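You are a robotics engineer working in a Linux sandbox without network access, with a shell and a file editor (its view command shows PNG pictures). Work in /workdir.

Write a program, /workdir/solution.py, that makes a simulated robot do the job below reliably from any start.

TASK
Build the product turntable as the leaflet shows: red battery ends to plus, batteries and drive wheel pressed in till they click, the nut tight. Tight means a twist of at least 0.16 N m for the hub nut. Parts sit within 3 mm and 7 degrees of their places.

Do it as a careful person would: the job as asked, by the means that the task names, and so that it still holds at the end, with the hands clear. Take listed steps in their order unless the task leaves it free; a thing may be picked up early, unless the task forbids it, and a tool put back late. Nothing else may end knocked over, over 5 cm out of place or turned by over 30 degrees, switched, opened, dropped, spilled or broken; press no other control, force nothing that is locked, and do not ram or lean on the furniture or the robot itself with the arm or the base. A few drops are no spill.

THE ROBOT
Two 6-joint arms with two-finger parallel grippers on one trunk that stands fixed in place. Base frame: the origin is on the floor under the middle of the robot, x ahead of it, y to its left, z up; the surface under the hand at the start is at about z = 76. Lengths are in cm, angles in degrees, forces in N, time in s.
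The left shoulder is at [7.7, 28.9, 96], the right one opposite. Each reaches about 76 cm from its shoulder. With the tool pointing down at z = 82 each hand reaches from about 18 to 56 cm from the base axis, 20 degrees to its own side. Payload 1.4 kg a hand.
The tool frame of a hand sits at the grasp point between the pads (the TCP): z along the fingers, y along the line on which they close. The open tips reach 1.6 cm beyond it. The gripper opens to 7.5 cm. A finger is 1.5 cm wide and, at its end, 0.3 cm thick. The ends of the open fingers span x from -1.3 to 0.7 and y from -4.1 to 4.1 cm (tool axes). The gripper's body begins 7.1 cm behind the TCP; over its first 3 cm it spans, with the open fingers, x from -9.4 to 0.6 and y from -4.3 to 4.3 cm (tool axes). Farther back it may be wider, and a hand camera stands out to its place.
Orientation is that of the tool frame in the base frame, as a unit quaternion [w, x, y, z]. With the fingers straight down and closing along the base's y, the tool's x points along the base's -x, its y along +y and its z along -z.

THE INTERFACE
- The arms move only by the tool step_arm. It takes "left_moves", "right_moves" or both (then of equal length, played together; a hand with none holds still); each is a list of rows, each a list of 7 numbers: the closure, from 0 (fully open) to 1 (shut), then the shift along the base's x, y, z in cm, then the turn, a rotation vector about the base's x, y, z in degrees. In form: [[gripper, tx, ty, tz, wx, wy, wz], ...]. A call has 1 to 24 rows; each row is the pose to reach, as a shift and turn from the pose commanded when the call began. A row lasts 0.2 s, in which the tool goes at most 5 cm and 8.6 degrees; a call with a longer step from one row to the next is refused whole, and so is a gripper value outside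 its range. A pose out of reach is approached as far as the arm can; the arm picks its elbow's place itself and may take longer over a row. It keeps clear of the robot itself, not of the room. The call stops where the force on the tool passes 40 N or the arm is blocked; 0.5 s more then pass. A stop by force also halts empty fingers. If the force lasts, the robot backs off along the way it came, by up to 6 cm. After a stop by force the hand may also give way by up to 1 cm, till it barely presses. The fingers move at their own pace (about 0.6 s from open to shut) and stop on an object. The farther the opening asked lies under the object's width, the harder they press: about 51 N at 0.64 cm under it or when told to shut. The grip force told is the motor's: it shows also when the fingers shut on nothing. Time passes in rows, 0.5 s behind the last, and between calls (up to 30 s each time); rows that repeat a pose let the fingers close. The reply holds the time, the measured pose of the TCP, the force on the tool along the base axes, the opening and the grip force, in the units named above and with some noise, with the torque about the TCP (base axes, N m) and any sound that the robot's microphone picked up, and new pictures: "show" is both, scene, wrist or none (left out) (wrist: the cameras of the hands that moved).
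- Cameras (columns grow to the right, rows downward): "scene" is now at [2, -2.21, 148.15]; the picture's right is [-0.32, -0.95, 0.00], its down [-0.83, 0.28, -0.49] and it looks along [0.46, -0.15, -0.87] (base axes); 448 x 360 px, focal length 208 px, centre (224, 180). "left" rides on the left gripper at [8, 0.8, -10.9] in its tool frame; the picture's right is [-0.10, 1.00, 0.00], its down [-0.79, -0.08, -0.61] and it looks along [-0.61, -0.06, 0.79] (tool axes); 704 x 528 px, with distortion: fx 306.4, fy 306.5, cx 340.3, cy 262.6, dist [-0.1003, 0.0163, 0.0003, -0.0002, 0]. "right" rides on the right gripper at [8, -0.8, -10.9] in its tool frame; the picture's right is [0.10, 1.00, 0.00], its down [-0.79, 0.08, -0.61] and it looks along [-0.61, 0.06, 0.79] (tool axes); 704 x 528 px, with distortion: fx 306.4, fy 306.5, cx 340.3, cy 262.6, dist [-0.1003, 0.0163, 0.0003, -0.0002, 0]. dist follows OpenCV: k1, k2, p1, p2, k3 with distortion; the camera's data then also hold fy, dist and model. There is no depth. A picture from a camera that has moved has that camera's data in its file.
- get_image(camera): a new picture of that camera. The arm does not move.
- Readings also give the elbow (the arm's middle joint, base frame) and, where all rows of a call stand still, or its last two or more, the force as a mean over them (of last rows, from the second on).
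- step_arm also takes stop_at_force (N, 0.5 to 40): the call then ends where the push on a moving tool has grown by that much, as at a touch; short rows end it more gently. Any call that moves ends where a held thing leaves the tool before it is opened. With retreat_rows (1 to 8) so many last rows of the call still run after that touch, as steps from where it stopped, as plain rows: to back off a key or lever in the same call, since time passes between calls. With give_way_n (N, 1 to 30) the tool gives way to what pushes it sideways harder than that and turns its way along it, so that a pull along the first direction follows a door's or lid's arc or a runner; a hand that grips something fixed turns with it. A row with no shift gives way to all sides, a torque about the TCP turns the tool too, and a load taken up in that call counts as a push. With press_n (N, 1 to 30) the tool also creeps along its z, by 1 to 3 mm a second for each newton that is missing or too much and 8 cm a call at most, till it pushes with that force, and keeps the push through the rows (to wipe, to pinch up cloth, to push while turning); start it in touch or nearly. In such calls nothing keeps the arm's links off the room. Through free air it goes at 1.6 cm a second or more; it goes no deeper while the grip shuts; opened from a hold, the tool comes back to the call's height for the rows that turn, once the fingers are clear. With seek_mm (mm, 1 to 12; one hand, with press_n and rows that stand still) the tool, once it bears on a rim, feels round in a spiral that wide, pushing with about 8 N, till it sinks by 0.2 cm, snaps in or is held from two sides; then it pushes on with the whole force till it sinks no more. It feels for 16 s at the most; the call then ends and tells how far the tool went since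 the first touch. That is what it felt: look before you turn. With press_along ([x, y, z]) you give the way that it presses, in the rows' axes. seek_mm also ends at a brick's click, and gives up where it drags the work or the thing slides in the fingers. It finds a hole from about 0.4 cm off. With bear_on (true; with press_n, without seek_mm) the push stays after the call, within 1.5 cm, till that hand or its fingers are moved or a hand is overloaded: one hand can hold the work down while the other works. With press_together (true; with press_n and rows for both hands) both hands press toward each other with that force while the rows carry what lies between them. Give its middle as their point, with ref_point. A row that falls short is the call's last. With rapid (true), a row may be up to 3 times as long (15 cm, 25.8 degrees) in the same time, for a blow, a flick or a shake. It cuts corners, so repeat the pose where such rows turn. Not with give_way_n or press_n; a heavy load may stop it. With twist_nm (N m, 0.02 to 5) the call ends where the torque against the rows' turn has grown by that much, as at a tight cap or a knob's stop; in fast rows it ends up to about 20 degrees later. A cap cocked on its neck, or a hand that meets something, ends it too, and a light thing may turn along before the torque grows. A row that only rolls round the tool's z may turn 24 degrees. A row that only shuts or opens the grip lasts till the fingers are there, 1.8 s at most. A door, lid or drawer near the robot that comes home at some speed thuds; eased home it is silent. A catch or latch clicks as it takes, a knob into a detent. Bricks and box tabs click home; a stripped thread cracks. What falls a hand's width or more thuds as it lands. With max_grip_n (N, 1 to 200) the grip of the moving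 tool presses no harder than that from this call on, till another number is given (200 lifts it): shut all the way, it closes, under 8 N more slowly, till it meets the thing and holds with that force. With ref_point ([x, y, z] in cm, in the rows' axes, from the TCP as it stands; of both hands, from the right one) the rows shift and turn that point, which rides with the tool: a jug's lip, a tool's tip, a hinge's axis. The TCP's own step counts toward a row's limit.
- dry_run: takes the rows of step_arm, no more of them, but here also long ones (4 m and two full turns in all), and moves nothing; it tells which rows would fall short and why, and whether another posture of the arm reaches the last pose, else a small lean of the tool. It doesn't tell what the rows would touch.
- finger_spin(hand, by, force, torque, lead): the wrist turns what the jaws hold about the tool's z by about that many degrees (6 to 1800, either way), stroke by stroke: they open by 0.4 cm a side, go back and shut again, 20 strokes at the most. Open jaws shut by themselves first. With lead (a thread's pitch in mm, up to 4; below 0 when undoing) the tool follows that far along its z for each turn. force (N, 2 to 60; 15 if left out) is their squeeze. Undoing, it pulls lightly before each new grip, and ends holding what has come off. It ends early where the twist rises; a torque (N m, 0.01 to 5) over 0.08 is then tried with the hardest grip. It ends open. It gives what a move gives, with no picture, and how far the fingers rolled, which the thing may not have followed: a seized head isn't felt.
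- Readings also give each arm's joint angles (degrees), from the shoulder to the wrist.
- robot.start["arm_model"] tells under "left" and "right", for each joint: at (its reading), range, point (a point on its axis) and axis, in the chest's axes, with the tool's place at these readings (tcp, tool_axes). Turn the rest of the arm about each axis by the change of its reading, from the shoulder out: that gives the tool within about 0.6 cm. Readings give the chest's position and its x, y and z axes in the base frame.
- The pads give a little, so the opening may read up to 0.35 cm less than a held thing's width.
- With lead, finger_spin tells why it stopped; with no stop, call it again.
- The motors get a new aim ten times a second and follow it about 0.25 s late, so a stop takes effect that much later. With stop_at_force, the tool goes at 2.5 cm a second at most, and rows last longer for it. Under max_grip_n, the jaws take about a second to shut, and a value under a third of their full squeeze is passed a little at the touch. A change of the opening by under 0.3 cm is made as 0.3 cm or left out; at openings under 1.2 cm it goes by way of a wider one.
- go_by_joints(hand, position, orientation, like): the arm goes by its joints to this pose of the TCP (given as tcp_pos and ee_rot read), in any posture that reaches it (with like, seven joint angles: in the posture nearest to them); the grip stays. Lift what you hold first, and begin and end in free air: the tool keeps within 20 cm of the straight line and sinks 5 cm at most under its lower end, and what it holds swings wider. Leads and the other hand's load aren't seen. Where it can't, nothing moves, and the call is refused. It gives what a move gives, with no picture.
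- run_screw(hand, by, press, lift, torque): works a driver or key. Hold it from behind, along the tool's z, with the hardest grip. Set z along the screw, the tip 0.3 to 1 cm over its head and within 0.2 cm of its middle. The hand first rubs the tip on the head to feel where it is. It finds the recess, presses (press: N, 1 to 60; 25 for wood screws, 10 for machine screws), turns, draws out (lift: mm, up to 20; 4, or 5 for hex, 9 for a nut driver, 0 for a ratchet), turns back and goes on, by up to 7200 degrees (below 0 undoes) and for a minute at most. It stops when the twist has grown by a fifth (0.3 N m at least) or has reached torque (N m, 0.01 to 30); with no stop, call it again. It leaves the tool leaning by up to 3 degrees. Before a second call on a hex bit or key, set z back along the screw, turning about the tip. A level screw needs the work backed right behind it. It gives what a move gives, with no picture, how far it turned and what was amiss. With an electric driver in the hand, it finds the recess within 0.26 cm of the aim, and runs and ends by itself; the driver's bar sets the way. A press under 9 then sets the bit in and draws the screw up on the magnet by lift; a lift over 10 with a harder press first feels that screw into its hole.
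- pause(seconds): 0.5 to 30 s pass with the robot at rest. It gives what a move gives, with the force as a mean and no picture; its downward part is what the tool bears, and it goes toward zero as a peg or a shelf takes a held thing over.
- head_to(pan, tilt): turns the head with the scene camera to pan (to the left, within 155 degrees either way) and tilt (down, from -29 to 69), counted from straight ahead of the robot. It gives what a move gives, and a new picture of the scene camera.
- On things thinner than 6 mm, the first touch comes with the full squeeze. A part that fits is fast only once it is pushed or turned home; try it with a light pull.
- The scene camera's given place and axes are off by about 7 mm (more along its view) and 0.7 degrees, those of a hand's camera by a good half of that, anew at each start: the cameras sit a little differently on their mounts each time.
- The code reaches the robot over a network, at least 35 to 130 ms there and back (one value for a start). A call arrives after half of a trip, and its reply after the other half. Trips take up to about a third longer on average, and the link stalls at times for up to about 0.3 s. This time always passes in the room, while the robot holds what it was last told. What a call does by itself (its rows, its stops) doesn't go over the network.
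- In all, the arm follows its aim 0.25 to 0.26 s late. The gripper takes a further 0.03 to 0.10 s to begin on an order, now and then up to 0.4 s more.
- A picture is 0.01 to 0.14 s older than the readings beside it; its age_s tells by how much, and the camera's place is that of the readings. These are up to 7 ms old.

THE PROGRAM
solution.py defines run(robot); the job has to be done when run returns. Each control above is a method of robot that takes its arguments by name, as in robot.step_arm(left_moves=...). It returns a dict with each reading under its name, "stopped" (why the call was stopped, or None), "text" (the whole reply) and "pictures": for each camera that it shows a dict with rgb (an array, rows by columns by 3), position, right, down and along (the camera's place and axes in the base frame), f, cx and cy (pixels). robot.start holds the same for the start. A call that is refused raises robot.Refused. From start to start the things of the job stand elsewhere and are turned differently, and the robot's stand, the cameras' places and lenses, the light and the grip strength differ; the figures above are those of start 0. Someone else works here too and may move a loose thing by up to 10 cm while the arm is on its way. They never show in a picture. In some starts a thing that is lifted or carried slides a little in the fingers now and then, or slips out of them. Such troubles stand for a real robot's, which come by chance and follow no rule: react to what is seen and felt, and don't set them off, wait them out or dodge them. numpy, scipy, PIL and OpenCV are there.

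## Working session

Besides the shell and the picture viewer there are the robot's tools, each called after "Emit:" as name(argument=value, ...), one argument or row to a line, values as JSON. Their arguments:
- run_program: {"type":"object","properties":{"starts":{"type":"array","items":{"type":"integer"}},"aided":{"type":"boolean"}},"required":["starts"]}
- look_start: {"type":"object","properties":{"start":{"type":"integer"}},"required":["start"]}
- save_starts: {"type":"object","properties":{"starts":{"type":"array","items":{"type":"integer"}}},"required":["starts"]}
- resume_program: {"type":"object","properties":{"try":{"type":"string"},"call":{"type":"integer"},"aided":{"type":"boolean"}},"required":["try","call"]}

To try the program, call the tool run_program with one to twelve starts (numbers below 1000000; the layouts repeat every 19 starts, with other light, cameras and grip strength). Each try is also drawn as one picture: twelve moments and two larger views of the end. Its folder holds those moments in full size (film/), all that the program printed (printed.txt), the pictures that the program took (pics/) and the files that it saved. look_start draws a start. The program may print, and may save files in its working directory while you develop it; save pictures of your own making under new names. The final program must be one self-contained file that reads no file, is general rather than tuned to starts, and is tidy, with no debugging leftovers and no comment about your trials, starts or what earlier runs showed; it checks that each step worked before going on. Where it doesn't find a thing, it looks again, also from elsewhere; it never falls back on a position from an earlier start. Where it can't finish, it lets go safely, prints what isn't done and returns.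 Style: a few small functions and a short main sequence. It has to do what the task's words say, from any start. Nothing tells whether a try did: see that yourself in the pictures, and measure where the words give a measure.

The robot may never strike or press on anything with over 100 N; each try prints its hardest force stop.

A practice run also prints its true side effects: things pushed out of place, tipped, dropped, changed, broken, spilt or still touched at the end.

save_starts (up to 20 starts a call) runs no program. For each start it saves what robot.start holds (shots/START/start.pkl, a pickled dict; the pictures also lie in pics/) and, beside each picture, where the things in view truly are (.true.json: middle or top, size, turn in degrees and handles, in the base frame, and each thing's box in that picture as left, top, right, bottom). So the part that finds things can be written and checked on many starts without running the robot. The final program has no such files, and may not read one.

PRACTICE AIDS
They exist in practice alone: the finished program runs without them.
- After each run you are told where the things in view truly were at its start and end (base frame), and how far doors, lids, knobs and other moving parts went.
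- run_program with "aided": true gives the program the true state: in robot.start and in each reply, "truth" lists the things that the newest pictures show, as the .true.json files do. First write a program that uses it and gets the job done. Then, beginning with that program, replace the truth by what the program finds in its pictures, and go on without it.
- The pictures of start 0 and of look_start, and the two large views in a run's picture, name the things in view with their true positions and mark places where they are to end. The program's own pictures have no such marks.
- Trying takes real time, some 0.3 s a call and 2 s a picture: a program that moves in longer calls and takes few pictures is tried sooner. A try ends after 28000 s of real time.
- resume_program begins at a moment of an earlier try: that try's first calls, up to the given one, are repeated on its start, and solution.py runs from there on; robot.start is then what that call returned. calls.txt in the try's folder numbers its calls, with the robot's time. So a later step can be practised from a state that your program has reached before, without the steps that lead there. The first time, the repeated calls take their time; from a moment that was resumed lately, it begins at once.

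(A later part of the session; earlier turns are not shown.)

```bash
cd /workdir && cat src/a_geom.py src/b_view.py src/c_chain.py src/c_gripper.py
```

```text
from collections import namedtuple
from contextlib import suppress
from copy import copy

import cv2
import numpy as np
from numpy.linalg import inv, norm
from scipy.optimize import least_squares
from scipy.spatial import cKDTree
from scipy.spatial.transform import Rotation

X, Y, Z = np.eye(3)
TABLE = 76.0  # the height of the table
LEVEL = 76.8  # about the height on which the parts lie


# ---------------------------------------------------------------- geometry

def unit(v):
    v = np.asarray(v, float)
    return v / (norm(v, axis=-1, keepdims=True) + 1e-12)


def dot(a, b):
    return (a * b).sum(-1)


def rot(degrees):
    return cv2.Rodrigues(np.radians(np.asarray(degrees, float)))[0]


def rotvec(R):
    return np.degrees(Rotation.from_matrix(R[:3, :3]).as_rotvec())


def pose(p=(0, 0, 0), R=np.eye(3)):
    T = np.eye(4)
    T[:3, :3], T[:3, 3] = R, p
    return T


def apply(T, points):
    return np.asarray(points, float) @ T[:3, :3].T + T[:3, 3]


def moved(T, shift):
    T = T.copy()
    T[..., :3, 3] += shift
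    return T


def turned(degrees):
    return pose(R=rot(degrees))


def nudged(T, step):
    """T shifted by step[:3] and turned by step[3:] in its own axes."""
    return T @ pose(step[:3], rot(step[3:]))


def gap(A, B):
    """The step that nudges A onto B."""
    D = inv(A) @ B
    return np.r_[D[:3, 3], rotvec(D)]


def angle(a, b):
    return np.degrees(np.arccos(np.clip(dot(unit(a), unit(b)), -1, 1)))


def swing(a, b):
    """The smallest rotation that takes direction a to direction b."""
    axis = np.cross(a, b)
    if norm(axis) < 1e-9:
        axis = np.cross(a, [0.6, 0.64, 0.48])
    return rot(unit(axis) * angle(a, b))


def along(p, axis):
    """A pose at p whose z is the given axis."""
    return pose(p, swing(Z, unit(axis)))


def heading(degrees):
    return rot(Z * degrees)[:, 0]


def ring(radius, z, step):
    turn = np.linspace(0, 2 * np.pi, max(10, min(160, int(2 * np.pi * radius / step))), endpoint=False)
    return np.c_[radius * np.cos(turn), radius * np.sin(turn), z + 0 * turn]


# ---------------------------------------------------------------- pictures and edge fitting

# A colour is the RGB direction in which a face stands out from what lies around it.
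LIGHT, DARK, ANY = np.full(3, 0.33), np.full(3, -0.33), np.zeros(3)
WHITE, RED, YELLOW, GOLD, TEAL = np.array([[-0.1, 0.3, 0.6], [0.7, -0.6, -0.1], [0.3, 0.4, -0.7], [0.5, 0.15, -0.7], [-0.7, 0.2, 0.5]])


class View:
    """One picture with its lens and the camera's pose T."""

    def __init__(self, picture, gains=1.0):
        self.rgb = picture["rgb"]
        self.smooth = cv2.GaussianBlur((self.rgb * gains).astype(np.float32), (0, 0), 0.6)
        axes = np.array([picture["right"], picture["down"], picture["along"]]).T
        self.T = pose(picture["position"], Rotation.from_matrix(axes).as_matrix())
        self.f = np.array([picture["f"], picture.get("fy", picture["f"])])
        self.centre = np.array([picture["cx"], picture["cy"]])
        self.k = picture.get("dist", (0.0, 0.0))
        self.hidden = np.zeros(self.rgb.shape[:2], np.uint8)

    def _bulge(self, xy):
        r2 = np.minimum((xy ** 2).sum(-1, keepdims=True), 4.0)
        return 1 + self.k[0] * r2 + self.k[1] * r2 ** 2

    def pixels(self, in_camera):
        xy = in_camera[..., :2] / np.maximum(in_camera[..., 2:], 0.2)
        return xy * self._bulge(xy) * self.f + self.centre

    def project(self, points):
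        return self.pixels(apply(inv(self.T), points))

    def rays(self, uv):
        xy = bent = (np.asarray(uv, float) - self.centre) / self.f
        for _ in range(8):
            xy = bent / self._bulge(xy)
        return unit(np.concatenate([xy, np.ones_like(xy[..., :1])], -1)) @ self.T[:3, :3].T

    def at_height(self, uv, z):
        ray, eye = self.rays(uv), self.T[:3, 3]
        return eye + ray * (z - eye[2]) / np.minimum(ray[..., 2:], -1e-3)

    def shows(self, uv, border=4):
        height, width = self.hidden.shape
        u, v = np.clip(np.rint(np.moveaxis(uv, -1, 0)), -1, 9999).astype(int)
        inside = (u >= border) & (u < width - border) & (v >= border) & (v < height - border)
        return inside & (self.hidden[v.clip(0, height - 1), u.clip(0, width - 1)] == 0)

    def sample(self, uv, image=None):
        image = self.smooth if image is None else image
        flat = np.asarray(uv, np.float32).reshape(-1, 2)
        grid = np.resize(flat, (len(flat) // 512 + 1, 512, 2))
        values = cv2.remap(image, grid, None, cv2.INTER_LINEAR, borderMode=cv2.BORDER_REPLICATE)
        return values.reshape(-1, *image.shape[2:])[:len(flat)].reshape(*np.shape(uv)[:-1], *image.shape[2:])

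    def hide(self, points, margin=3):
        hull = cv2.convexHull(np.rint(self.project(points).clip(-3000, 3000)).astype(np.int32))
        cv2.fillConvexPoly(self.hidden, hull, 1)
        cv2.polylines(self.hidden, [hull], True, 1, 2 * margin + 1)


def edge(points, tangent, inward, contrast):
    """Edge samples as rows of: point, tangent, way into the face, the face's colour against its outside."""
    return np.hstack(np.broadcast_arrays(np.atleast_2d(points), tangent, inward, contrast)).astype(float)


def line_edge(a, b, inward, contrast, step=0.2):
    a, b = np.asarray(a, float), np.asarray(b, float)
    count = max(1, round(norm(b - a) / step) - 1)
    return edge(np.linspace(a, b, count + 2)[1:-1], unit(b - a), inward, contrast)


def circle_edge(centre, radius, contrast, step=0.25):
    turn = np.linspace(0, 2 * np.pi, max(12, int(2 * np.pi * radius / step)), endpoint=False)
    out = np.c_[np.cos(turn), np.sin(turn), 0 * turn]
    return edge(centre + radius * out, np.cross(Z, out), -out, contrast)


def rectangle_edge(x0, x1, y0, y1, z, contrast):
    return np.vstack([line_edge([x0, y0, z], [x1, y0, z], Y, contrast), line_edge([x0, y1, z], [x1, y1, z], -Y, contrast),
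                      line_edge([x0, y0, z], [x0, y1, z], X, contrast), line_edge([x1, y0, z], [x1, y1, z], -X, contrast)])


def placed(T, edges):
    R = T[:3, :3].T
    return np.hstack([apply(T, edges[:, :3]), edges[:, 3:6] @ R, edges[:, 6:9] @ R, edges[:, 9:]])


def box(x0, x1, y0, y1, z0, z1, T=np.eye(4)):
    """A solid as (pose of its middle, half sizes, whether it is round about its z)."""
    low, high = np.array([x0, y0, z0]), np.array([x1, y1, z1])
    return T @ pose((low + high) / 2), abs(high - low) / 2, False


def drum(radius, z0, z1, T=np.eye(4)):
    return T @ pose(Z * (z0 + z1) / 2), np.array([radius, radius, (z1 - z0) / 2]), True


def solids_at(T, solids):
    return [(T @ S, half, is_round) for S, half, is_round in solids]


def occluded(points, eye, solids):
    """Which points the solids hide from the eye."""
    result = np.zeros(len(points), bool)
    for T, half, is_round in solids:
        start = (points - T[:3, 3]) @ T[:3, :3]
        way = unit((eye - points) @ T[:3, :3]) + 1e-9
        ends = np.sort([(-half - start) / way, (half - start) / way], axis=0)
        near, far = ends[0].max(1), ends[1].min(1)
        if is_round:
            a, b = (way[:, :2] ** 2).sum(1), (way * start)[:, :2].sum(1)
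            root = np.sqrt(np.maximum(b * b - a * ((start[:, :2] ** 2).sum(1) - half[0] ** 2), 0))
            near, far = np.maximum(near, (-b - root) / a), np.minimum(far, (-b + root) / a)
        result |= far > np.maximum(near, 0) + 0.1
    return result


def in_picture(view, T, edges):
    """Pixels of the edge samples, their inward normals, and which of them can be seen."""
    edges = placed(inv(view.T) @ T, edges)
    uv = view.pixels(edges[:, :3])
    tangent = unit(view.pixels(edges[:, :3] + 0.01 * edges[:, 3:6]) - uv)
    normal = tangent[:, ::-1] * [1, -1]
    normal *= np.sign(((view.pixels(edges[:, :3] + 0.01 * edges[:, 6:9]) - uv) * normal).sum(1))[:, None]
    return uv, normal, view.shows(uv) & (edges[:, 2] > 2)


def edge_response(view, uv, normal, contrast, offsets):
    """How strongly each sample's edge shows at each offset along its normal."""
    spots = uv[:, None] + np.r_[offsets[0] - 1, offsets[0] - 0.5, offsets, offsets[-1] + 0.5, offsets[-1] + 1][:, None] * normal[:, None]
    side = (normal[:, ::-1] * [1, -1])[:, None]
    profile = sum(view.sample(spots + k * side) for k in (-1.2, 0, 1.2)) / 3
    rise = profile[:, 4:] - profile[:, :-4]
    return np.where(contrast.any(1)[:, None], (rise * contrast[:, None]).sum(2), norm(rise, axis=2) / 1.73)


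def match_edges(view, T, edges, reach):
    """For the samples that show: their points, the pixels found, the normals and a weight."""
    uv, normal, seen = in_picture(view, T, edges)
    uv, normal, edges = uv[seen], normal[seen], edges[seen]
    offsets = np.arange(-reach, reach + 0.25, 0.5)
    response = edge_response(view, uv, normal, edges[:, 9:], offsets)
    before, here, after = response[:, :-2], response[:, 1:-1], response[:, 2:]
    peaks = np.where((here >= before) & (here > after) & (here > 3), here, 0)
    pick = np.arange(len(uv)), (np.sqrt(peaks) * np.exp(-0.5 * (offsets[1:-1] / reach) ** 2)).argmax(1)
    curve = np.minimum(before[pick] - 2 * here[pick] + after[pick], -1e-6)
    shift = offsets[1:-1][pick[1]] + np.clip(0.25 * (before[pick] - after[pick]) / curve, -0.5, 0.5)
    return edges[:, :3], uv + shift[:, None] * normal, normal, peaks[pick] / (peaks[pick] + 10)


def fit_pose(views, model, T, slack, reaches=(6, 4, 3, 2, 2), prior=None):
    """Fit a model's edges to the pictures. slack: how far each part of the pose may leave the prior.
    Returns the pose and the share of the visible edge samples that lie on a clear edge of the picture."""
    prior, slack = T if prior is None else prior, np.asarray(slack, float)
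    for reach in reaches:
        found = [(v, *match_edges(v, T, model(apply(inv(T), v.T[:3, 3])), reach)) for v in views]
        weight = np.concatenate([f[4] for f in found])
        if len(weight) < 8:
            return T, 0.0

        def misfit(T):
            return np.concatenate([((v.project(apply(T, p)) - uv) * n).sum(1) for v, p, uv, n, _ in found])

        for _ in range(3):
            error = misfit(T)
            J = np.array([misfit(nudged(T, s)) - error for s in np.eye(6) * 0.01]).T / 0.01
            w = weight / (1 + (error / (0.25 * reach)) ** 2)
            step = np.linalg.solve(J.T * w @ J + np.diag(slack ** -2), gap(T, prior) / slack ** 2 - J.T @ (w * error))
            T = nudged(T, step)
    return T, float(np.mean(np.exp(-(misfit(T) / 1.1) ** 4) * np.minimum(weight / 0.55, 1) ** 2))


def best_shift(view, T, edges, reach):
    """The shift of the whole outline in the picture that lays it best on the picture's edges, and its score."""
    uv, normal, seen = in_picture(view, T, edges)
    keep = np.flatnonzero(seen)[::max(1, seen.sum() // 250)]
    if len(keep) < 8:
        return np.zeros(2), 0.0
    steps = np.arange(-reach, reach + 1, 2.0)
    shifts = np.stack(np.meshgrid(steps, steps), -1).reshape(-1, 1, 2)
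    rise = view.sample(uv[keep] + shifts + 1.5 * normal[keep]) - view.sample(uv[keep] + shifts - 1.5 * normal[keep])
    contrast = edges[keep, 9:]
    response = np.where(contrast.any(1), (rise * contrast).sum(2), norm(rise, axis=2) / 1.73)
    score = (np.tanh(response / 25) * view.shows(uv[keep] + shifts)).mean(1)
    return shifts[score.argmax(), 0], score.max()


def slid(view, T, shift):
    """T turned about the camera so that it appears shifted by so many pixels."""
    eye, uv = view.T[:3, 3], view.project(T[:3, 3])
    return pose(eye, swing(view.rays(uv), view.rays(uv + shift))) @ pose(-eye) @ T


# ---------------------------------------------------------------- the arms

JOINTS = [0, 1, 3, 4, 5, 6]


class Chain:
    """Forward and inverse kinematics of one arm: a turn, three parallel pitches, a wrist yaw and a roll."""

    def __init__(self, start, side):
        model, chest = start["arm_model"][side], np.array(start["chest position"])
        self.rest, self.limits = np.array(model["at"])[JOINTS], np.array(model["range"])[JOINTS]
        self.points, self.axes = np.array(model["point"])[JOINTS] + chest, unit(np.array(model["axis"])[JOINTS])
        self.tool = pose(model["tcp"] + chest, Rotation.from_matrix(np.array(model["tool_axes"]).T).as_matrix())
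        self.foot = self.points[0]
        wrist = self.points[5] + self.axes[5] * ((self.points[4] - self.points[5]) @ self.axes[5])
        self.wrist_in_tool = apply(inv(self.tool), wrist)
        self.axes_in_tool = self.axes @ self.tool[:3, :3]
        out = np.cross(self.axes[1], Z)
        self.bearing = np.arctan2(out[1], out[0])
        self.links = np.diff([0] + [p[2] + 1j * ((p - self.foot) @ out) for p in (*self.points[1:4], wrist)])
        self.yaw_axis = self.axes[4, 2] + 1j * (self.axes[4] @ out)
        self.limits[2, 0] = max(self.limits[2, 0], self.rest[2] - np.degrees(np.angle(self.links[2] / self.links[1])) + 14)
        self.hand = np.sign(self.axes[4] @ np.cross(self.axes[1], self.axes[5]))

    def forward(self, q):
        T = np.eye(4)
        for point, axis, turn in zip(self.points, self.axes, q - self.rest):
            R = rot(axis * turn)
            T = T @ pose(point - R @ point, R)
        return T @ self.tool

    def inverse(self, T):
        """Joint angles for one tool pose or a stack of them; the elbow is stretched where a pose is out of reach."""
        R = T[..., :3, :3]
        wrist = R @ self.wrist_in_tool + T[..., :3, 3] - self.foot * [1, 1, 0]
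        out, roll_axis, carried = unit(wrist * [1, 1, 0]), R @ self.axes_in_tool[5], R @ self.axes_in_tool[4]
        across = np.cross(Z, out)
        yaw_axis = self.hand * unit(np.cross(across, roll_axis))
        pitch = np.angle((yaw_axis[..., 2] + 1j * dot(yaw_axis, out)) / self.yaw_axis)
        shoulder, upper, fore, hand = self.links
        span = wrist[..., 2] + 1j * dot(wrist, out) - hand * np.exp(1j * pitch) - shoulder
        cosine = (abs(span) ** 2 - abs(upper) ** 2 - abs(fore) ** 2) / (2 * abs(upper * fore))
        elbow = np.arccos(np.clip(cosine, -1, 1)) - np.angle(fore / upper)
        lift = np.angle(span / (upper + fore * np.exp(1j * elbow)))
        turn = np.angle((out[..., 0] + 1j * out[..., 1]) * np.exp(-1j * self.bearing)) * self.axes[0, 2]
        yaw = -self.hand * (np.arcsin(dot(roll_axis, across)) - np.arcsin(self.axes[5] @ self.axes[1]))
        roll = np.arctan2(dot(np.cross(yaw_axis, carried), roll_axis), dot(yaw_axis, carried))
        return (self.rest + np.degrees(np.stack([turn, lift, elbow, pitch - lift - elbow, yaw, roll], -1)) + 180) % 360 - 180

    def room(self, q):
        """How many degrees these joint angles stay off the limits."""
        return np.minimum(q - self.limits[:, 0], self.limits[:, 1] - q).min(-1)


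# ---------------------------------------------------------------- the gripper

DOWN = np.diag([-1.0, 1.0, -1.0])
TIP, TIP_HALF, OPEN = 1.85, 0.76, 7.5
# A finger's outline as its camera sees it, in tool axes, with y counted from the finger's inner face.
FINGER_OUTSIDE = np.array([[0.68, 0.045, 1.6], [0.68, 0.26, 1.6], [0.72, 0.36, 0.9], [0.71, 0.52, 0], [0.7, 0.61, -0.5], [0.73, 0.73, -1.2],
                           [0.73, 1.16, -2.2], [0.73, 1.58, -3.2]])
FINGER_INSIDE = np.array([[-0.81, 0.045, 1.6], [-1.44, 0.045, 1], [-2.27, 0.065, 0], [-3.34, 0.145, -1.2], [-4.43, 0.215, -2.4]])
FINGER_ROOT = np.array([[-0.81, 0.2, 1.6], [0.73, 2.4, -5.4], [0.73, 0, -5.4], [-9, 0, -5.4], [-9, 2, -5.4]])
HAND_BLOCKS = np.array([[[-9.5, -4.8, -22], [1.5, 4.8, -5.6]], [[0, -2.2, -14], [10.2, 2.2, -10.7]]])


def closure_for(width):
    return float(np.clip(1 - width / OPEN, 0, 1))


def finger_points(points, width, side):
    return (points + Y * width / 2) * [1, side, 1]


def block_corners(block):
    return np.array(np.meshgrid(*block.T)).reshape(3, -1).T


def finger_edges(width):
    found = []
    for side in (1, -1):
        outside, inside = (finger_points(p, width, side) for p in (FINGER_OUTSIDE, FINGER_INSIDE))
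        found.append(line_edge(*outside[:2], -Z, DARK, 0.05))
        found += [line_edge(a, b, -side * Y, DARK) for a, b in zip(outside[1:], outside[2:])]
        found += [line_edge(a, b, side * Y, DARK) for a, b in zip(inside, inside[1:])]
    return np.vstack(found)


def finger_solids(width):
    return [box(*span, side * (width / 2 - 0.03), side * (width / 2 + 0.5), -3, tip) for side in (1, -1) for *span, tip in ((-0.85, 0.75, 1.65), (-2.4, -0.85, 0.8))]


def gripper_corners(width):
    finger = np.vstack([[[x, y, TIP] for x in (TIP_HALF, -TIP_HALF) for y in (0, 0.25)], FINGER_OUTSIDE[-1:], FINGER_ROOT[1:]])
    return np.vstack([finger_points(finger, width, side) for side in (1, -1)] + [block_corners(b) for b in HAND_BLOCKS])


def gripper_distance(points, width, opening):
    """About how far points in tool axes lie outside the hand while it closes from the opening to the width."""
    x, y, up = points[..., 0], abs(points[..., 1]), TIP - points[..., 2]
    outer = opening / 2 + np.interp(up, [0, 2.8, 7], [0.2, 0.66, 2.4])
    outside = np.stack([np.maximum(width / 2 - y, y - outer), np.maximum(x - TIP_HALF, -0.74 * (x + TIP_HALF + 0.92 * up)), np.maximum(-up, up - 9)])
    distance = norm(np.maximum(outside, 0), axis=0) + np.minimum(outside.max(0), 0)
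    for low, high in HAND_BLOCKS:
        distance = np.minimum(distance, np.maximum(low - points, points - high).max(-1) - 0.5)
    return distance
```

```bash
cd /workdir && cat src/d_models.py src/d_sorts.py src/e_find.py
```

```text
# ---------------------------------------------------------------- the parts

# For each kind of face: how its edges stand out (None: they don't), and the tint that it passes by a threshold.
FACES = {"white": (WHITE, -YELLOW, -0.17), "steel": (ANY, -YELLOW, -0.19), "mirror": (ANY, -YELLOW, -0.5),
         "red": (RED, RED, 0.36), "yellow": (YELLOW, YELLOW, 0.46), "gold": (GOLD, YELLOW, 0.42), "teal": (TEAL, -RED, 0.06),
         "brass": (-RED, -RED, -0.55), "dot": (-YELLOW, ANY, -1), "hole": (DARK, ANY, -1), "bore": (ANY, ANY, -1),
         "plain": (ANY, ANY, -1), "unseen": (None, ANY, -1)}


class Shape:
    """A solid of revolution about z. Its profile runs from the bottom to the top as (radius, height, the face that follows)."""

    def __init__(self, key_face, *profile):
        self.key_face = key_face
        self.profile = np.array([p[:2] for p in profile], float)
        self.faces = [p[2] for p in profile[:-1]]
        self.ways = unit(np.diff(self.profile, axis=0))
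        self.radius, self.bottom, self.top = self.profile[:, 0].max(), self.profile[0, 1], self.profile[-1, 1]
        self.solids = [drum(a[0] - 0.03, a[1], b[1]) for a, b in zip(self.profile, self.profile[1:]) if a[0] == b[0]]
        self.points = np.vstack([ring(r, z, 0.9) for r, z in self.profile if r > 0])

    def among(self, solids):
        """The same shape, partly hidden by these solids."""
        shape = copy(self)
        shape.solids = self.solids + solids
        return shape

    def resting_height(self, axis):
        """How far the shape's lowest point lies under its middle when its z points this way."""
        return (self.profile @ [norm(axis[:2]), -axis[2]]).max()

    def edges(self, eye):
        found = [e for i in range(len(self.faces)) for e in self._outline(i, eye)]
        found = np.vstack(found + [e for i in range(1, len(self.faces)) for e in self._circle(i, eye)])
        return found[~occluded(found[:, :3], eye, self.solids)]

    def _facing(self, i, points, eye):
        return ((unit(points * [1, 1, 0]) * self.ways[i, 1] - Z * self.ways[i, 0]) * unit(eye - points)).sum(1)

    def _circle(self, i, eye):
        points = ring(*self.profile[i], 0.2)
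        out = unit(points * [1, 1, 0])
        back, on = (out * r + Z * z for r, z in (-self.ways[i - 1], self.ways[i]))
        before, after = self._facing(i - 1, points, eye), self._facing(i, points, eye)
        below, above = (FACES[face][0] for face in self.faces[i - 1:i + 1])
        cases = [((before > 0) & (after <= 0), back, below), ((after > 0) & (before <= 0), on, above)]
        if self.faces[i - 1] != self.faces[i] and below is not None and above is not None:
            cases.append(((before > 0.15) & (after > 0.15), on, (above - below) / max(1, norm(above - below))))
        return [edge(points, np.cross(Z, out), way, colour)[seen] for seen, way, colour in cases if colour is not None]

    def _outline(self, i, eye):
        (r0, z0), (r1, z1), (dr, dz), colour = self.profile[i], self.profile[i + 1], self.ways[i], FACES[self.faces[i]][0]
        cosine = (r0 + dr * (eye[2] - z0) / max(dz, 1e-6)) / max(norm(eye[:2]), 1e-6)
        if colour is None or z1 - z0 < 0.25 or abs(cosine) > 0.98:
            return []
        sides = [heading(np.degrees(np.arctan2(eye[1], eye[0]) + s * np.arccos(cosine))) for s in (1, -1)]
        return [line_edge(out * r0 + Z * z0, out * r1 + Z * z1, Z * dr - out * dz, colour, 0.16) for out in sides]

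    def likeness(self, view, T, key_samples=0):
        """From 0 to 1: how well the picture's colours suit the shape at T, and how much of it and of its key face shows."""
        eye, passed, shown = apply(inv(T), view.T[:3, 3]), {}, []
        for i, face in enumerate(self.faces):
            a, b = self.profile[i:i + 2]
            if norm(b - a) > 0.3:
                points = np.vstack([ring(*(a + (b - a) * share), 0.3) for share in (0.3, 0.7)])
                uv = view.project(apply(T, points[(self._facing(i, points, eye) > 0.25) & ~occluded(points, eye, self.solids)]))
                shown += list(view.shows(uv))
                colours, (_, tint, least) = view.sample(uv[view.shows(uv)]), FACES[face]
                faded = least * np.clip((colours.mean(1) / 70) ** 2, 0.4, 1)
                passed.setdefault(face, []).extend(np.log(colours + 15) @ tint > np.minimum(least, faded))
        shares = [np.mean(p) / 0.75 for p in passed.values() if len(p) > 5]
        return min(shares + [1, (len(passed[self.key_face]) + 1) / (key_samples + 1)]) * min(1, np.sum(shown) / (0.75 * len(shown) + 1))


BATTERY = Shape("red", (0, -2.5, "plain"), (0.5, -2.5, "white"), (0.7, -2.48, "white"), (0.7, 1.0, "red"), (0.7, 2.38, "red"),
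                (0.5, 2.4, "unseen"), (0, 2.4))
MOTOR = Shape("gold", (0, -1.05, "unseen"), (1.25, -1.05, "mirror"), (1.25, 0.2, "gold"), (1.25, 0.93, "steel"), (1.22, 1.05, "steel"),
              (0.19, 1.05, "plain"), (0.19, 2.1, "plain"), (0, 2.25))
WHEEL = Shape("red", (0, -0.55, "brass"), (0.65, -0.55, "red"), (1.08, -0.55, "red"), (1.35, -0.28, "red"), (1.35, 0.28, "red"),
              (1.08, 0.55, "red"), (0.65, 0.55, "brass"), (0, 0.55))
ROLLER = Shape("yellow", (0, -0.9, "dot"), (0.3, -0.9, "yellow"), (0.88, -0.9, "yellow"), (1, -0.78, "yellow"), (1, 0.78, "yellow"),
               (0.88, 0.9, "yellow"), (0.3, 0.9, "dot"), (0, 0.9))
PLATTER = Shape("white", (0, -1.45, "unseen"), (4.6, -1.45, "unseen"), (4.6, -0.43, "unseen"), (8.5, -0.43, "white"), (8.5, -0.03, "white"),
                (2.2, -0.03, "plain"), (2.2, 1.45, "plain"), (1.2, 1.45, "unseen"), (0.8, 1.45, "white"), (0.63, 1.45, "hole"), (0, 1.45))
NUT = Shape("steel", (0, -0.75, "bore"), (0.45, -0.75, "steel"), (0.9, -0.75, "plain"), (0.9, -0.25, "steel"), (1.46, -0.25, "plain"),
            (1.46, 0.6, "steel"), (1.32, 0.75, "steel"), (0.43, 0.75, "bore"), (0, 0.75))
PLINTH = Shape("teal", (0, -2.15, "teal"), (2.7, -2.15, "teal"), (2.7, 2.08, "teal"), (2.63, 2.15, "teal"), (0, 2.15))

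BAYS = [pose([-1.2, y, 0]) for y in (2.71, -2.71)]
POCKETS = [pose(heading(turn) * 6.01, rot(Z * turn)) for turn in (61.9, 180, -61.9)]
MOTOR_RING = X * 5.98


class Product:
    """The turntable's base with the parts fitted to it so far. Its x points the way of the batteries' plus ends."""

    def __init__(self):
        self.pose, self.fitted = None, []
        self.solids = [drum(0.6, 0, 6.3), drum(0.42, 0, 7.7), drum(1.6, 0, 1.65, pose(MOTOR_RING))]
        edges = [circle_edge(Z * 2, 8.5, DARK, 0.36), circle_edge(Z * 2, 8.11, DARK, 0.36), circle_edge(Z * 7.9, 0.3, ANY),
                 circle_edge(MOTOR_RING + Z * 1.69, 1.27, DARK), circle_edge(MOTOR_RING + Z * 1.69, 1.6, LIGHT)]
        self.outer_rim = len(edges[0])
        blocks = [(T, 2.59, 2.92, -0.61, 0.61, 2.41) for T in BAYS]
        blocks += [(T, 1.49, 2.11, *y, 1.96) for T in BAYS for y in ((0.75, 1.06), (-1.06, -0.75))]
        blocks += [block for T in POCKETS for block in ((T, -1.32, 1.32, 1.11, 1.37, 3.52), (T, 1.05, 1.32, -1.11, 1.11, 2.93))]
        for T, *sizes, top in blocks:
            for side in (T, T @ turned(Z * 180)):
                self.solids.append(box(*sizes, 0, top, side))
                edges.append(placed(side, rectangle_edge(*sizes, top, LIGHT)))
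        for T in BAYS:
            edges += [placed(T, rectangle_edge(-2.3, 0.72, -0.56, 0.56, 1.25, WHITE)), placed(T, rectangle_edge(0.72, 2.3, -0.51, 0.51, 1.25, RED))]
        self.solids += [box(-1.32, 1.32, -1.37, 1.37, 0, 2.5, T) for T in POCKETS]
        self.bare_edges = np.vstack(edges)
        self.bare_points = np.vstack([self.bare_edges[::2, :3]] + [ring(0.6, z, 1) for z in np.arange(2, 8.5, 0.98)])

    def edges(self, eye):
        found, solids = self.bare_edges, self.solids + [s for shape, T in self.fitted for s in solids_at(T, shape.solids)]
        near_rim = (np.arange(len(found)) < self.outer_rim) & (((eye - found[:, :3]) * found[:, 6:9]).sum(1) < 0)
        found = np.vstack([found[~near_rim]] + [placed(T, shape.edges(apply(inv(T), eye))) for shape, T in self.fitted if shape is PLATTER])
        return found[~occluded(found[:, :3], eye, solids)]

    def covered(self):
        return any(shape is PLATTER for shape, _ in self.fitted)

    def points(self):
        return apply(self.pose, np.vstack([self.bare_points] + [apply(T, shape.points) for shape, T in self.fitted]))


# ---------------------------------------------------------------- how each kind of part is found, held and fitted

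# The patch of colour by which a part is first noticed: where it lies along the part's axis and over the table, and how far off it may lead.
Mark = namedtuple("Mark", "colour radius offset height slide least candidates")
Grip = namedtuple("Grip", "T width side cost")
# postures: the ways that its axis may point as it lies about. rests: those in which it may be let go; from a leaning one it tips over.
Kind = namedtuple("Kind", "name shape mark postures grips rests reversible squeeze", defaults=[200])
# hover: from how high the part goes straight down. entered: held up lower than this, it has found its way in.
Seat = namedtuple("Seat", "kind T hover entered clicks", defaults=[False])
UPRIGHT, HEAD_FIRST, FOOT_FIRST, BY_ENDS = np.eye(4), turned(Y * 90), turned(Y * -90), turned(X * 90)


def grips(side, width, depth, leans, shifts=(0,), cost=0):
    """Tool poses in a part's axes that come from one side, with the fingertips' lowest corner depth beyond the part's middle."""
    found = []
    for lean in sorted({sign * lean for lean in leans for sign in (1, -1)}):
        R, sign = rot(Y * lean) @ DOWN, -1 if lean > 0 else 1
        corner = X * sign * -max(0.3, TIP_HALF - abs(lean) / 60) - Z * depth
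        for shift in shifts:
            found.append(Grip(side @ pose(corner + X * shift - R @ [sign * TIP_HALF, 0, TIP], R), width, side, cost + abs(shift)))
    return found


def flat(step, circle=360):
    return [heading(turn) for turn in range(0, circle, step)]


def leaning(degrees, step):
    return [rot(Z * turn) @ rot(Y * degrees) @ Z for turn in range(0, 360, step)]


BATTERIES = Kind("battery", BATTERY, Mark(RED, 0.7, 1.7, 0.7, 0.5, 0.08, 6), flat(15),
                 [g for side in (HEAD_FIRST, FOOT_FIRST) for g in grips(side, 1.4, 0.42, (0, 10, 20, 30, 38, 45, 51), (0, 0.4, -0.4))]
                 + [g for skew in (0, 13, -13, 26, -26) for g in grips(BY_ENDS @ turned(Z * skew), 5.1, 0.42, (0, 38, 45, 51), cost=2 + abs(skew) / 8)],
                 flat(30), False)
MOTORS = Kind("motor", MOTOR, Mark(GOLD, 0.6, 0.55, 1.2, 1.4, 0.08, 8), [Z] + leaning(28, 60) + flat(24),
              grips(UPRIGHT, 2.5, -0.15, (0, 12, 24, 35)) + grips(UPRIGHT, 2.5, 0.4, (0, 12, 24, 35))
              + [g for side in (HEAD_FIRST, FOOT_FIRST) for g in grips(side, 2.5, 0.6, (0, 12, 24, 35))],
              [Z] + leaning(20, 45) + flat(45), False)
WHEELS = Kind("drive wheel", WHEEL, Mark(RED, 1.4, 0, 0.55, 0.8, 0.06, 5), [Z], grips(UPRIGHT, 2.7, 0.3, (0, 8, 16, 24, 32)), [Z], True)
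ROLLERS = Kind("roller", ROLLER, Mark(YELLOW, 1.0, 0, 1.0, 0.5, 0.08, 7), [Z] + flat(20, 180),
               grips(BY_ENDS, 1.8, 0.25, (0,)) + grips(UPRIGHT, 2.0, 0.45, (0, 12, 24, 35, 44, 51), cost=1)
               + grips(HEAD_FIRST, 2.0, 0.55, (0, 12, 24, 35), cost=1), flat(30, 180) + leaning(70, 30), True)
PLATTERS = Kind("platter", PLATTER, Mark(WHITE, 8.5, 0, 1.45, 4, 0.08, 2), [Z], grips(UPRIGHT, 4.4, -0.25, (0, 8, 16, 24, 32)), [Z], False)
NUTS = Kind("hub nut", NUT, Mark(DARK, 0.42, 0.75, 1.4, 0.8, 0.14, 14), [Z, -Z] + leaning(34, 45) + flat(30),
            grips(UPRIGHT, 2.95, 0.55, (0, 8, 16, 24, 32, 40, 48)) + grips(turned(X * 180), 2.95, 0.55, (0, 20, 38, 50)), [Z] + leaning(20, 45) + flat(45), False)
PLINTHS = Kind("plinth", PLINTH, Mark(TEAL, 2.7, 0, 2.15, 2.5, 0.08, 3), [Z], grips(UPRIGHT, 5.4, 0, (0, 10, 20, 30, 38, 45, 51, 57, 63)), [Z] + leaning(20, 45), False, 15)
# The parts in the order in which they are told apart: the plainest to see first.
PARTS = [PLATTERS, PLINTHS, WHEELS, BATTERIES, BATTERIES, ROLLERS, ROLLERS, ROLLERS, MOTORS, NUTS]
# The leaflet's steps.
SEATS = [*(Seat(BATTERIES, bay @ pose(Z * 1.95, rot(Y * 90)), 1.7, 0.95, True) for bay in BAYS),
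         Seat(MOTORS, pose(MOTOR_RING + Z * 1.8), 1.6, 0.45),
         Seat(WHEELS, pose(MOTOR_RING + Z * 3.7), 1.5, 0.5, True),
         *(Seat(ROLLERS, pocket @ pose(Z * 3.4, rot(Y * 90)), 1.6, 0.35) for pocket in POCKETS),
         Seat(PLATTERS, pose(Z * 4.9), 5.2, 0.6),
         Seat(NUTS, pose(Z * 8.0), 1.3, 0.35),
         Seat(PLINTHS, pose(Z * 7.02), 3.7, 0.7)]


class Part:
    def __init__(self, kind):
        self.kind, self.shape, self.pose = kind, kind.shape, None

    def points(self):
        return apply(self.pose, self.shape.points)


# ---------------------------------------------------------------- finding things

Sighting = namedtuple("Sighting", "T quality view")
BOARDS = [(np.array([56, 29]), [1, 0.3, -1]), (np.array([22, 7]), [1, -1.15, 0])]  # sizes and tints


def from_above(view, centre, reach, z, step):
    """The picture laid out on the level z around a centre: points, log colours, and which of them show."""
    steps = np.arange(-reach, reach, step)
    points = np.stack([*np.meshgrid(centre[0] + steps, centre[1] + steps), np.full((len(steps),) * 2, z)], -1)
    local = apply(inv(view.T), points)
    uv = view.pixels(local)
    steep = np.minimum(local[..., 2], view.T[2, 3] - z) > 0.5 * norm(local, axis=2)
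    return points, np.log(view.sample(uv) + 15), view.shows(uv) & steep


def spots(view, colour, radius, z, centre, reach, count):
    """The places on the level z where a patch of this colour and radius stands out most."""
    step = np.clip(radius / 4, 0.2, 0.6)
    points, colours, shown = from_above(view, centre, reach, z, step)
    size, shown = radius / step, shown.astype(np.float32)
    tint = (colours @ colour).astype(np.float32) * shown
    near, far = (cv2.GaussianBlur(tint, (0, 0), s * size) / (cv2.GaussianBlur(shown, (0, 0), s * size) + 1e-4) for s in (0.6, 1.3))
    strength = (near - far) * shown
    peaks = (strength == cv2.dilate(strength, np.ones((int(2 * size) + 3,) * 2))) & (strength > 0.04)
    order = np.argsort(-strength[peaks])[:count]
    return points[peaks][order], strength[peaks][order]


def ranked(view, model, guesses, reach):
    """The guesses, each slid over the picture by up to reach cm to where it suits best; the most promising first."""
    scored = []
    for T in guesses:
        pixels = reach * view.f[0] / norm(T[:3, 3] - view.T[:3, 3])
        shift, score = best_shift(view, T, model(apply(inv(T), view.T[:3, 3])), 2 * round(pixels / 2 + 0.5))
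        scored.append((score, slid(view, T, shift)))
    return [T for score, T in sorted(scored, key=lambda entry: -entry[0]) if score > 0.2]


def best_of(fits):
    return max(fits, key=lambda fit: fit[1], default=(None, 0.0))


def fit_part(views, shape, T, slack, **options):
    T, quality = fit_pose(views, shape.edges, T, slack, **options)
    return T, quality * max(shape.likeness(view, T) for view in views)


def merit(shape, sighting):
    """Of two postures that fit about as well, the one that explains more edges is the better."""
    return sighting.quality * len(shape.edges(apply(inv(sighting.T), sighting.view.T[:3, 3]))) ** 0.3


def sightings(view, kind, centre, reach, level, tries=3):
    """What looks like this kind of part near a centre, lying about on that level."""
    shape, mark, found = kind.shape, kind.mark, []
    places, strengths = spots(view, mark.colour, mark.radius, level + mark.height, centre, reach, mark.candidates)
    for place in [*places[strengths > mark.least], np.r_[centre[:2], level + mark.height]]:
        ray = unit(place - view.T[:3, 3])
        marks = [place + ray * (level + shape.resting_height(axis) + mark.offset * axis[2] - place[2]) / ray[2] for axis in kind.postures]
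        guesses = ranked(view, shape.edges, [along(p - mark.offset * axis, axis) for p, axis in zip(marks, kind.postures)], mark.slide)
        fits = [Sighting(*fit_part([view], shape, T, [0.3, 0.3, 0.3, 6, 6, 6], reaches=(4, 3, 2)), view)
                for T in guesses[:tries] if shape.likeness(view, T, 8) > 0.3]
        found += sorted(fits, key=lambda fit: merit(shape, fit))[-1:]
    return [sighting for sighting in found if sighting.quality > 0.25]


def firmness(sighting):
    """A sighting fixes a place well across its ray and poorly along it."""
    ray = unit((sighting.T - sighting.view.T)[:3, 3])
    return np.eye(3) - 0.7 * np.outer(ray, ray)


def off_ray(sighting, point):
    return norm(firmness(sighting) @ (sighting.T[:3, 3] - point))


def agreed(sighting, others, shape):
    """How well the other sightings bear this one out, and its pose moved to where their rays meet."""
    point = sighting.T[:3, 3]
    for _ in range(2):
        near = sorted((s for s in others if s is sighting or off_ray(s, point) < 0.9 + shape.radius / 4), key=lambda s: -s.quality)
        weights = [firmness(s) @ firmness(s) * s.quality ** 2 for s in near]
        point = np.linalg.solve(sum(weights), sum(W @ s.T[:3, 3] for W, s in zip(weights, near)))
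    return sum(s.quality for s in near[:3]) + sighting.quality, pose(point, sighting.T[:3, :3])


def refit(view, shape, T, slide, slack, tilts=()):
    """The pose of a shape that lies within about slide cm of T in the picture, and the quality of that fit."""
    guesses = [T] + ranked(view, shape.edges, [T] + [T @ turned(tilt) for tilt in tilts], slide)[:3]
    return best_of(fit_part([view], shape, guess, slack, prior=guess, reaches=(4, 3, 2, 2)) for guess in guesses)


def fused(seen, views, shape):
    """The pose that the views bear out best of those in which a part was seen, and its quality.
    Each view is turned by what it takes for its ray to meet the others."""
    slack, views = [0.3, 0.3, 0.3, 8, 8, 8], [copy(view) for view in views]
    readings = [[Sighting(*refit(view, shape, lead.T, 1.2, slack), view) for view in views] for lead in seen]
    seen = sorted(max(readings, key=lambda reading: sum(merit(shape, s) for s in reading)), key=lambda s: -s.quality)
    seen = [s for s in seen if s.quality >= 0.6 * seen[0].quality]
    point = agreed(seen[0], seen, shape)[1][:3, 3]
    for sighting in seen:
        eye = sighting.view.T[:3, 3]
        sighting.view.T = pose(eye, swing(sighting.T[:3, 3] - eye, point - eye) @ sighting.view.T[:3, :3])
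    return best_of(fit_part([s.view for s in seen], shape, pose(point, T[:3, :3]), slack, reaches=(4, 3, 2, 2)) for T, _, _ in seen)


def base_spots(view, product, centre, reach):
    """The places of discs of the product's size and colour that stand out from what lies all around them, the clearest first."""
    scored, (colour, height) = [], (WHITE, 4.9) if product.covered() else (DARK, 1.5)
    for point in spots(view, colour, 8.5, LEVEL + height, centre, reach, 6)[0]:
        inside, outside = (view.project(point + np.vstack([ring(r, 0, 1) for r in radii])) for radii in ((3, 5, 7), (11.5,)))
        inside, outside = (np.log(view.sample(uv[view.shows(uv)]) + 15) @ colour for uv in (inside, outside))
        if min(len(inside), len(outside)) > 20 and abs(point - centre)[:2].max() < reach - 1:
            scored.append((np.median(inside) - np.percentile(outside, 75), point - Z * height))
    return [point for score, point in sorted(scored, key=lambda entry: -entry[0]) if score > 0.15]


def find_base(view, product, guesses, reach):
    """The base's pose in a hand camera's picture, and the quality of that fit."""
    guesses = [moved(T, (T - view.T)[:3, 3] * farther) for T in guesses for farther in (0, 0.05, -0.05)]
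    fit = None, 0.0
    for T in ranked(view, product.edges, guesses, reach)[:4]:
        if fit[1] < 0.7:
            T, quality = fit_pose([view], product.edges, T, [2, 2, 2, 6, 6, 6], (6, 6, 4, 3, 2, 2))
            shown = in_picture(view, T, product.edges(apply(inv(T), view.T[:3, 3])))[2].mean()
            fit = best_of([fit, (T, quality * min(1, shown / 0.45))])
    return fit


def search_base(view, product, centre, reach):
    places = base_spots(view, product, centre, reach)[:2]
    return find_base(view, product, [pose(place, rot(Z * turn)) for place in places for turn in range(0, 360, 8)], 1.8)


def find_rectangle(points, tint, size):
    """The pose of the rectangle of this size along whose edges a picture from above has most tint inside against outside."""
    tint, scored = tint.filled(np.ma.median(tint)).astype(np.float32), []
    tint = tint.clip(*np.percentile(tint, (25, 99)))
    for R in (rot(Z * turn) for turn in np.arange(0, 180, 1.5)):
        depth = (size / 2 - abs((points - points.mean((0, 1))) @ R)[..., :2]).min(-1)
        inside, outside = (abs(depth - middle) < 0.7 for middle in (0.7, -0.7))
        score = cv2.filter2D(tint, -1, inside / inside.sum() - outside / outside.sum(), borderType=cv2.BORDER_REPLICATE)
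        scored.append((pose(points.reshape(-1, 3)[score.argmax()], R), score.max()))
    return best_of(scored)[0]


def find_boards(views, centre):
    """Points of the work board with their distance from its edge, and points of the ribbed parts board that lies on it."""
    layers = [from_above(view, centre, 38, LEVEL, 0.4) for view in views]
    colours = np.ma.median(np.ma.array([c for _, c, _ in layers], mask=[np.dstack([~shown] * 3) for _, _, shown in layers]), 0)
    points, spread = layers[0][0], layers[0][0][::3, ::3].reshape(-1, 3)
    depths = [(size / 2 - abs(apply(inv(find_rectangle(points, (colours * tint).sum(2), size)), spread))[:, :2]).min(1) for size, tint in BOARDS]
    return (spread[depths[0] > 0], depths[0][depths[0] > 0]), spread[depths[1] > 0] + Z * 0.6
```

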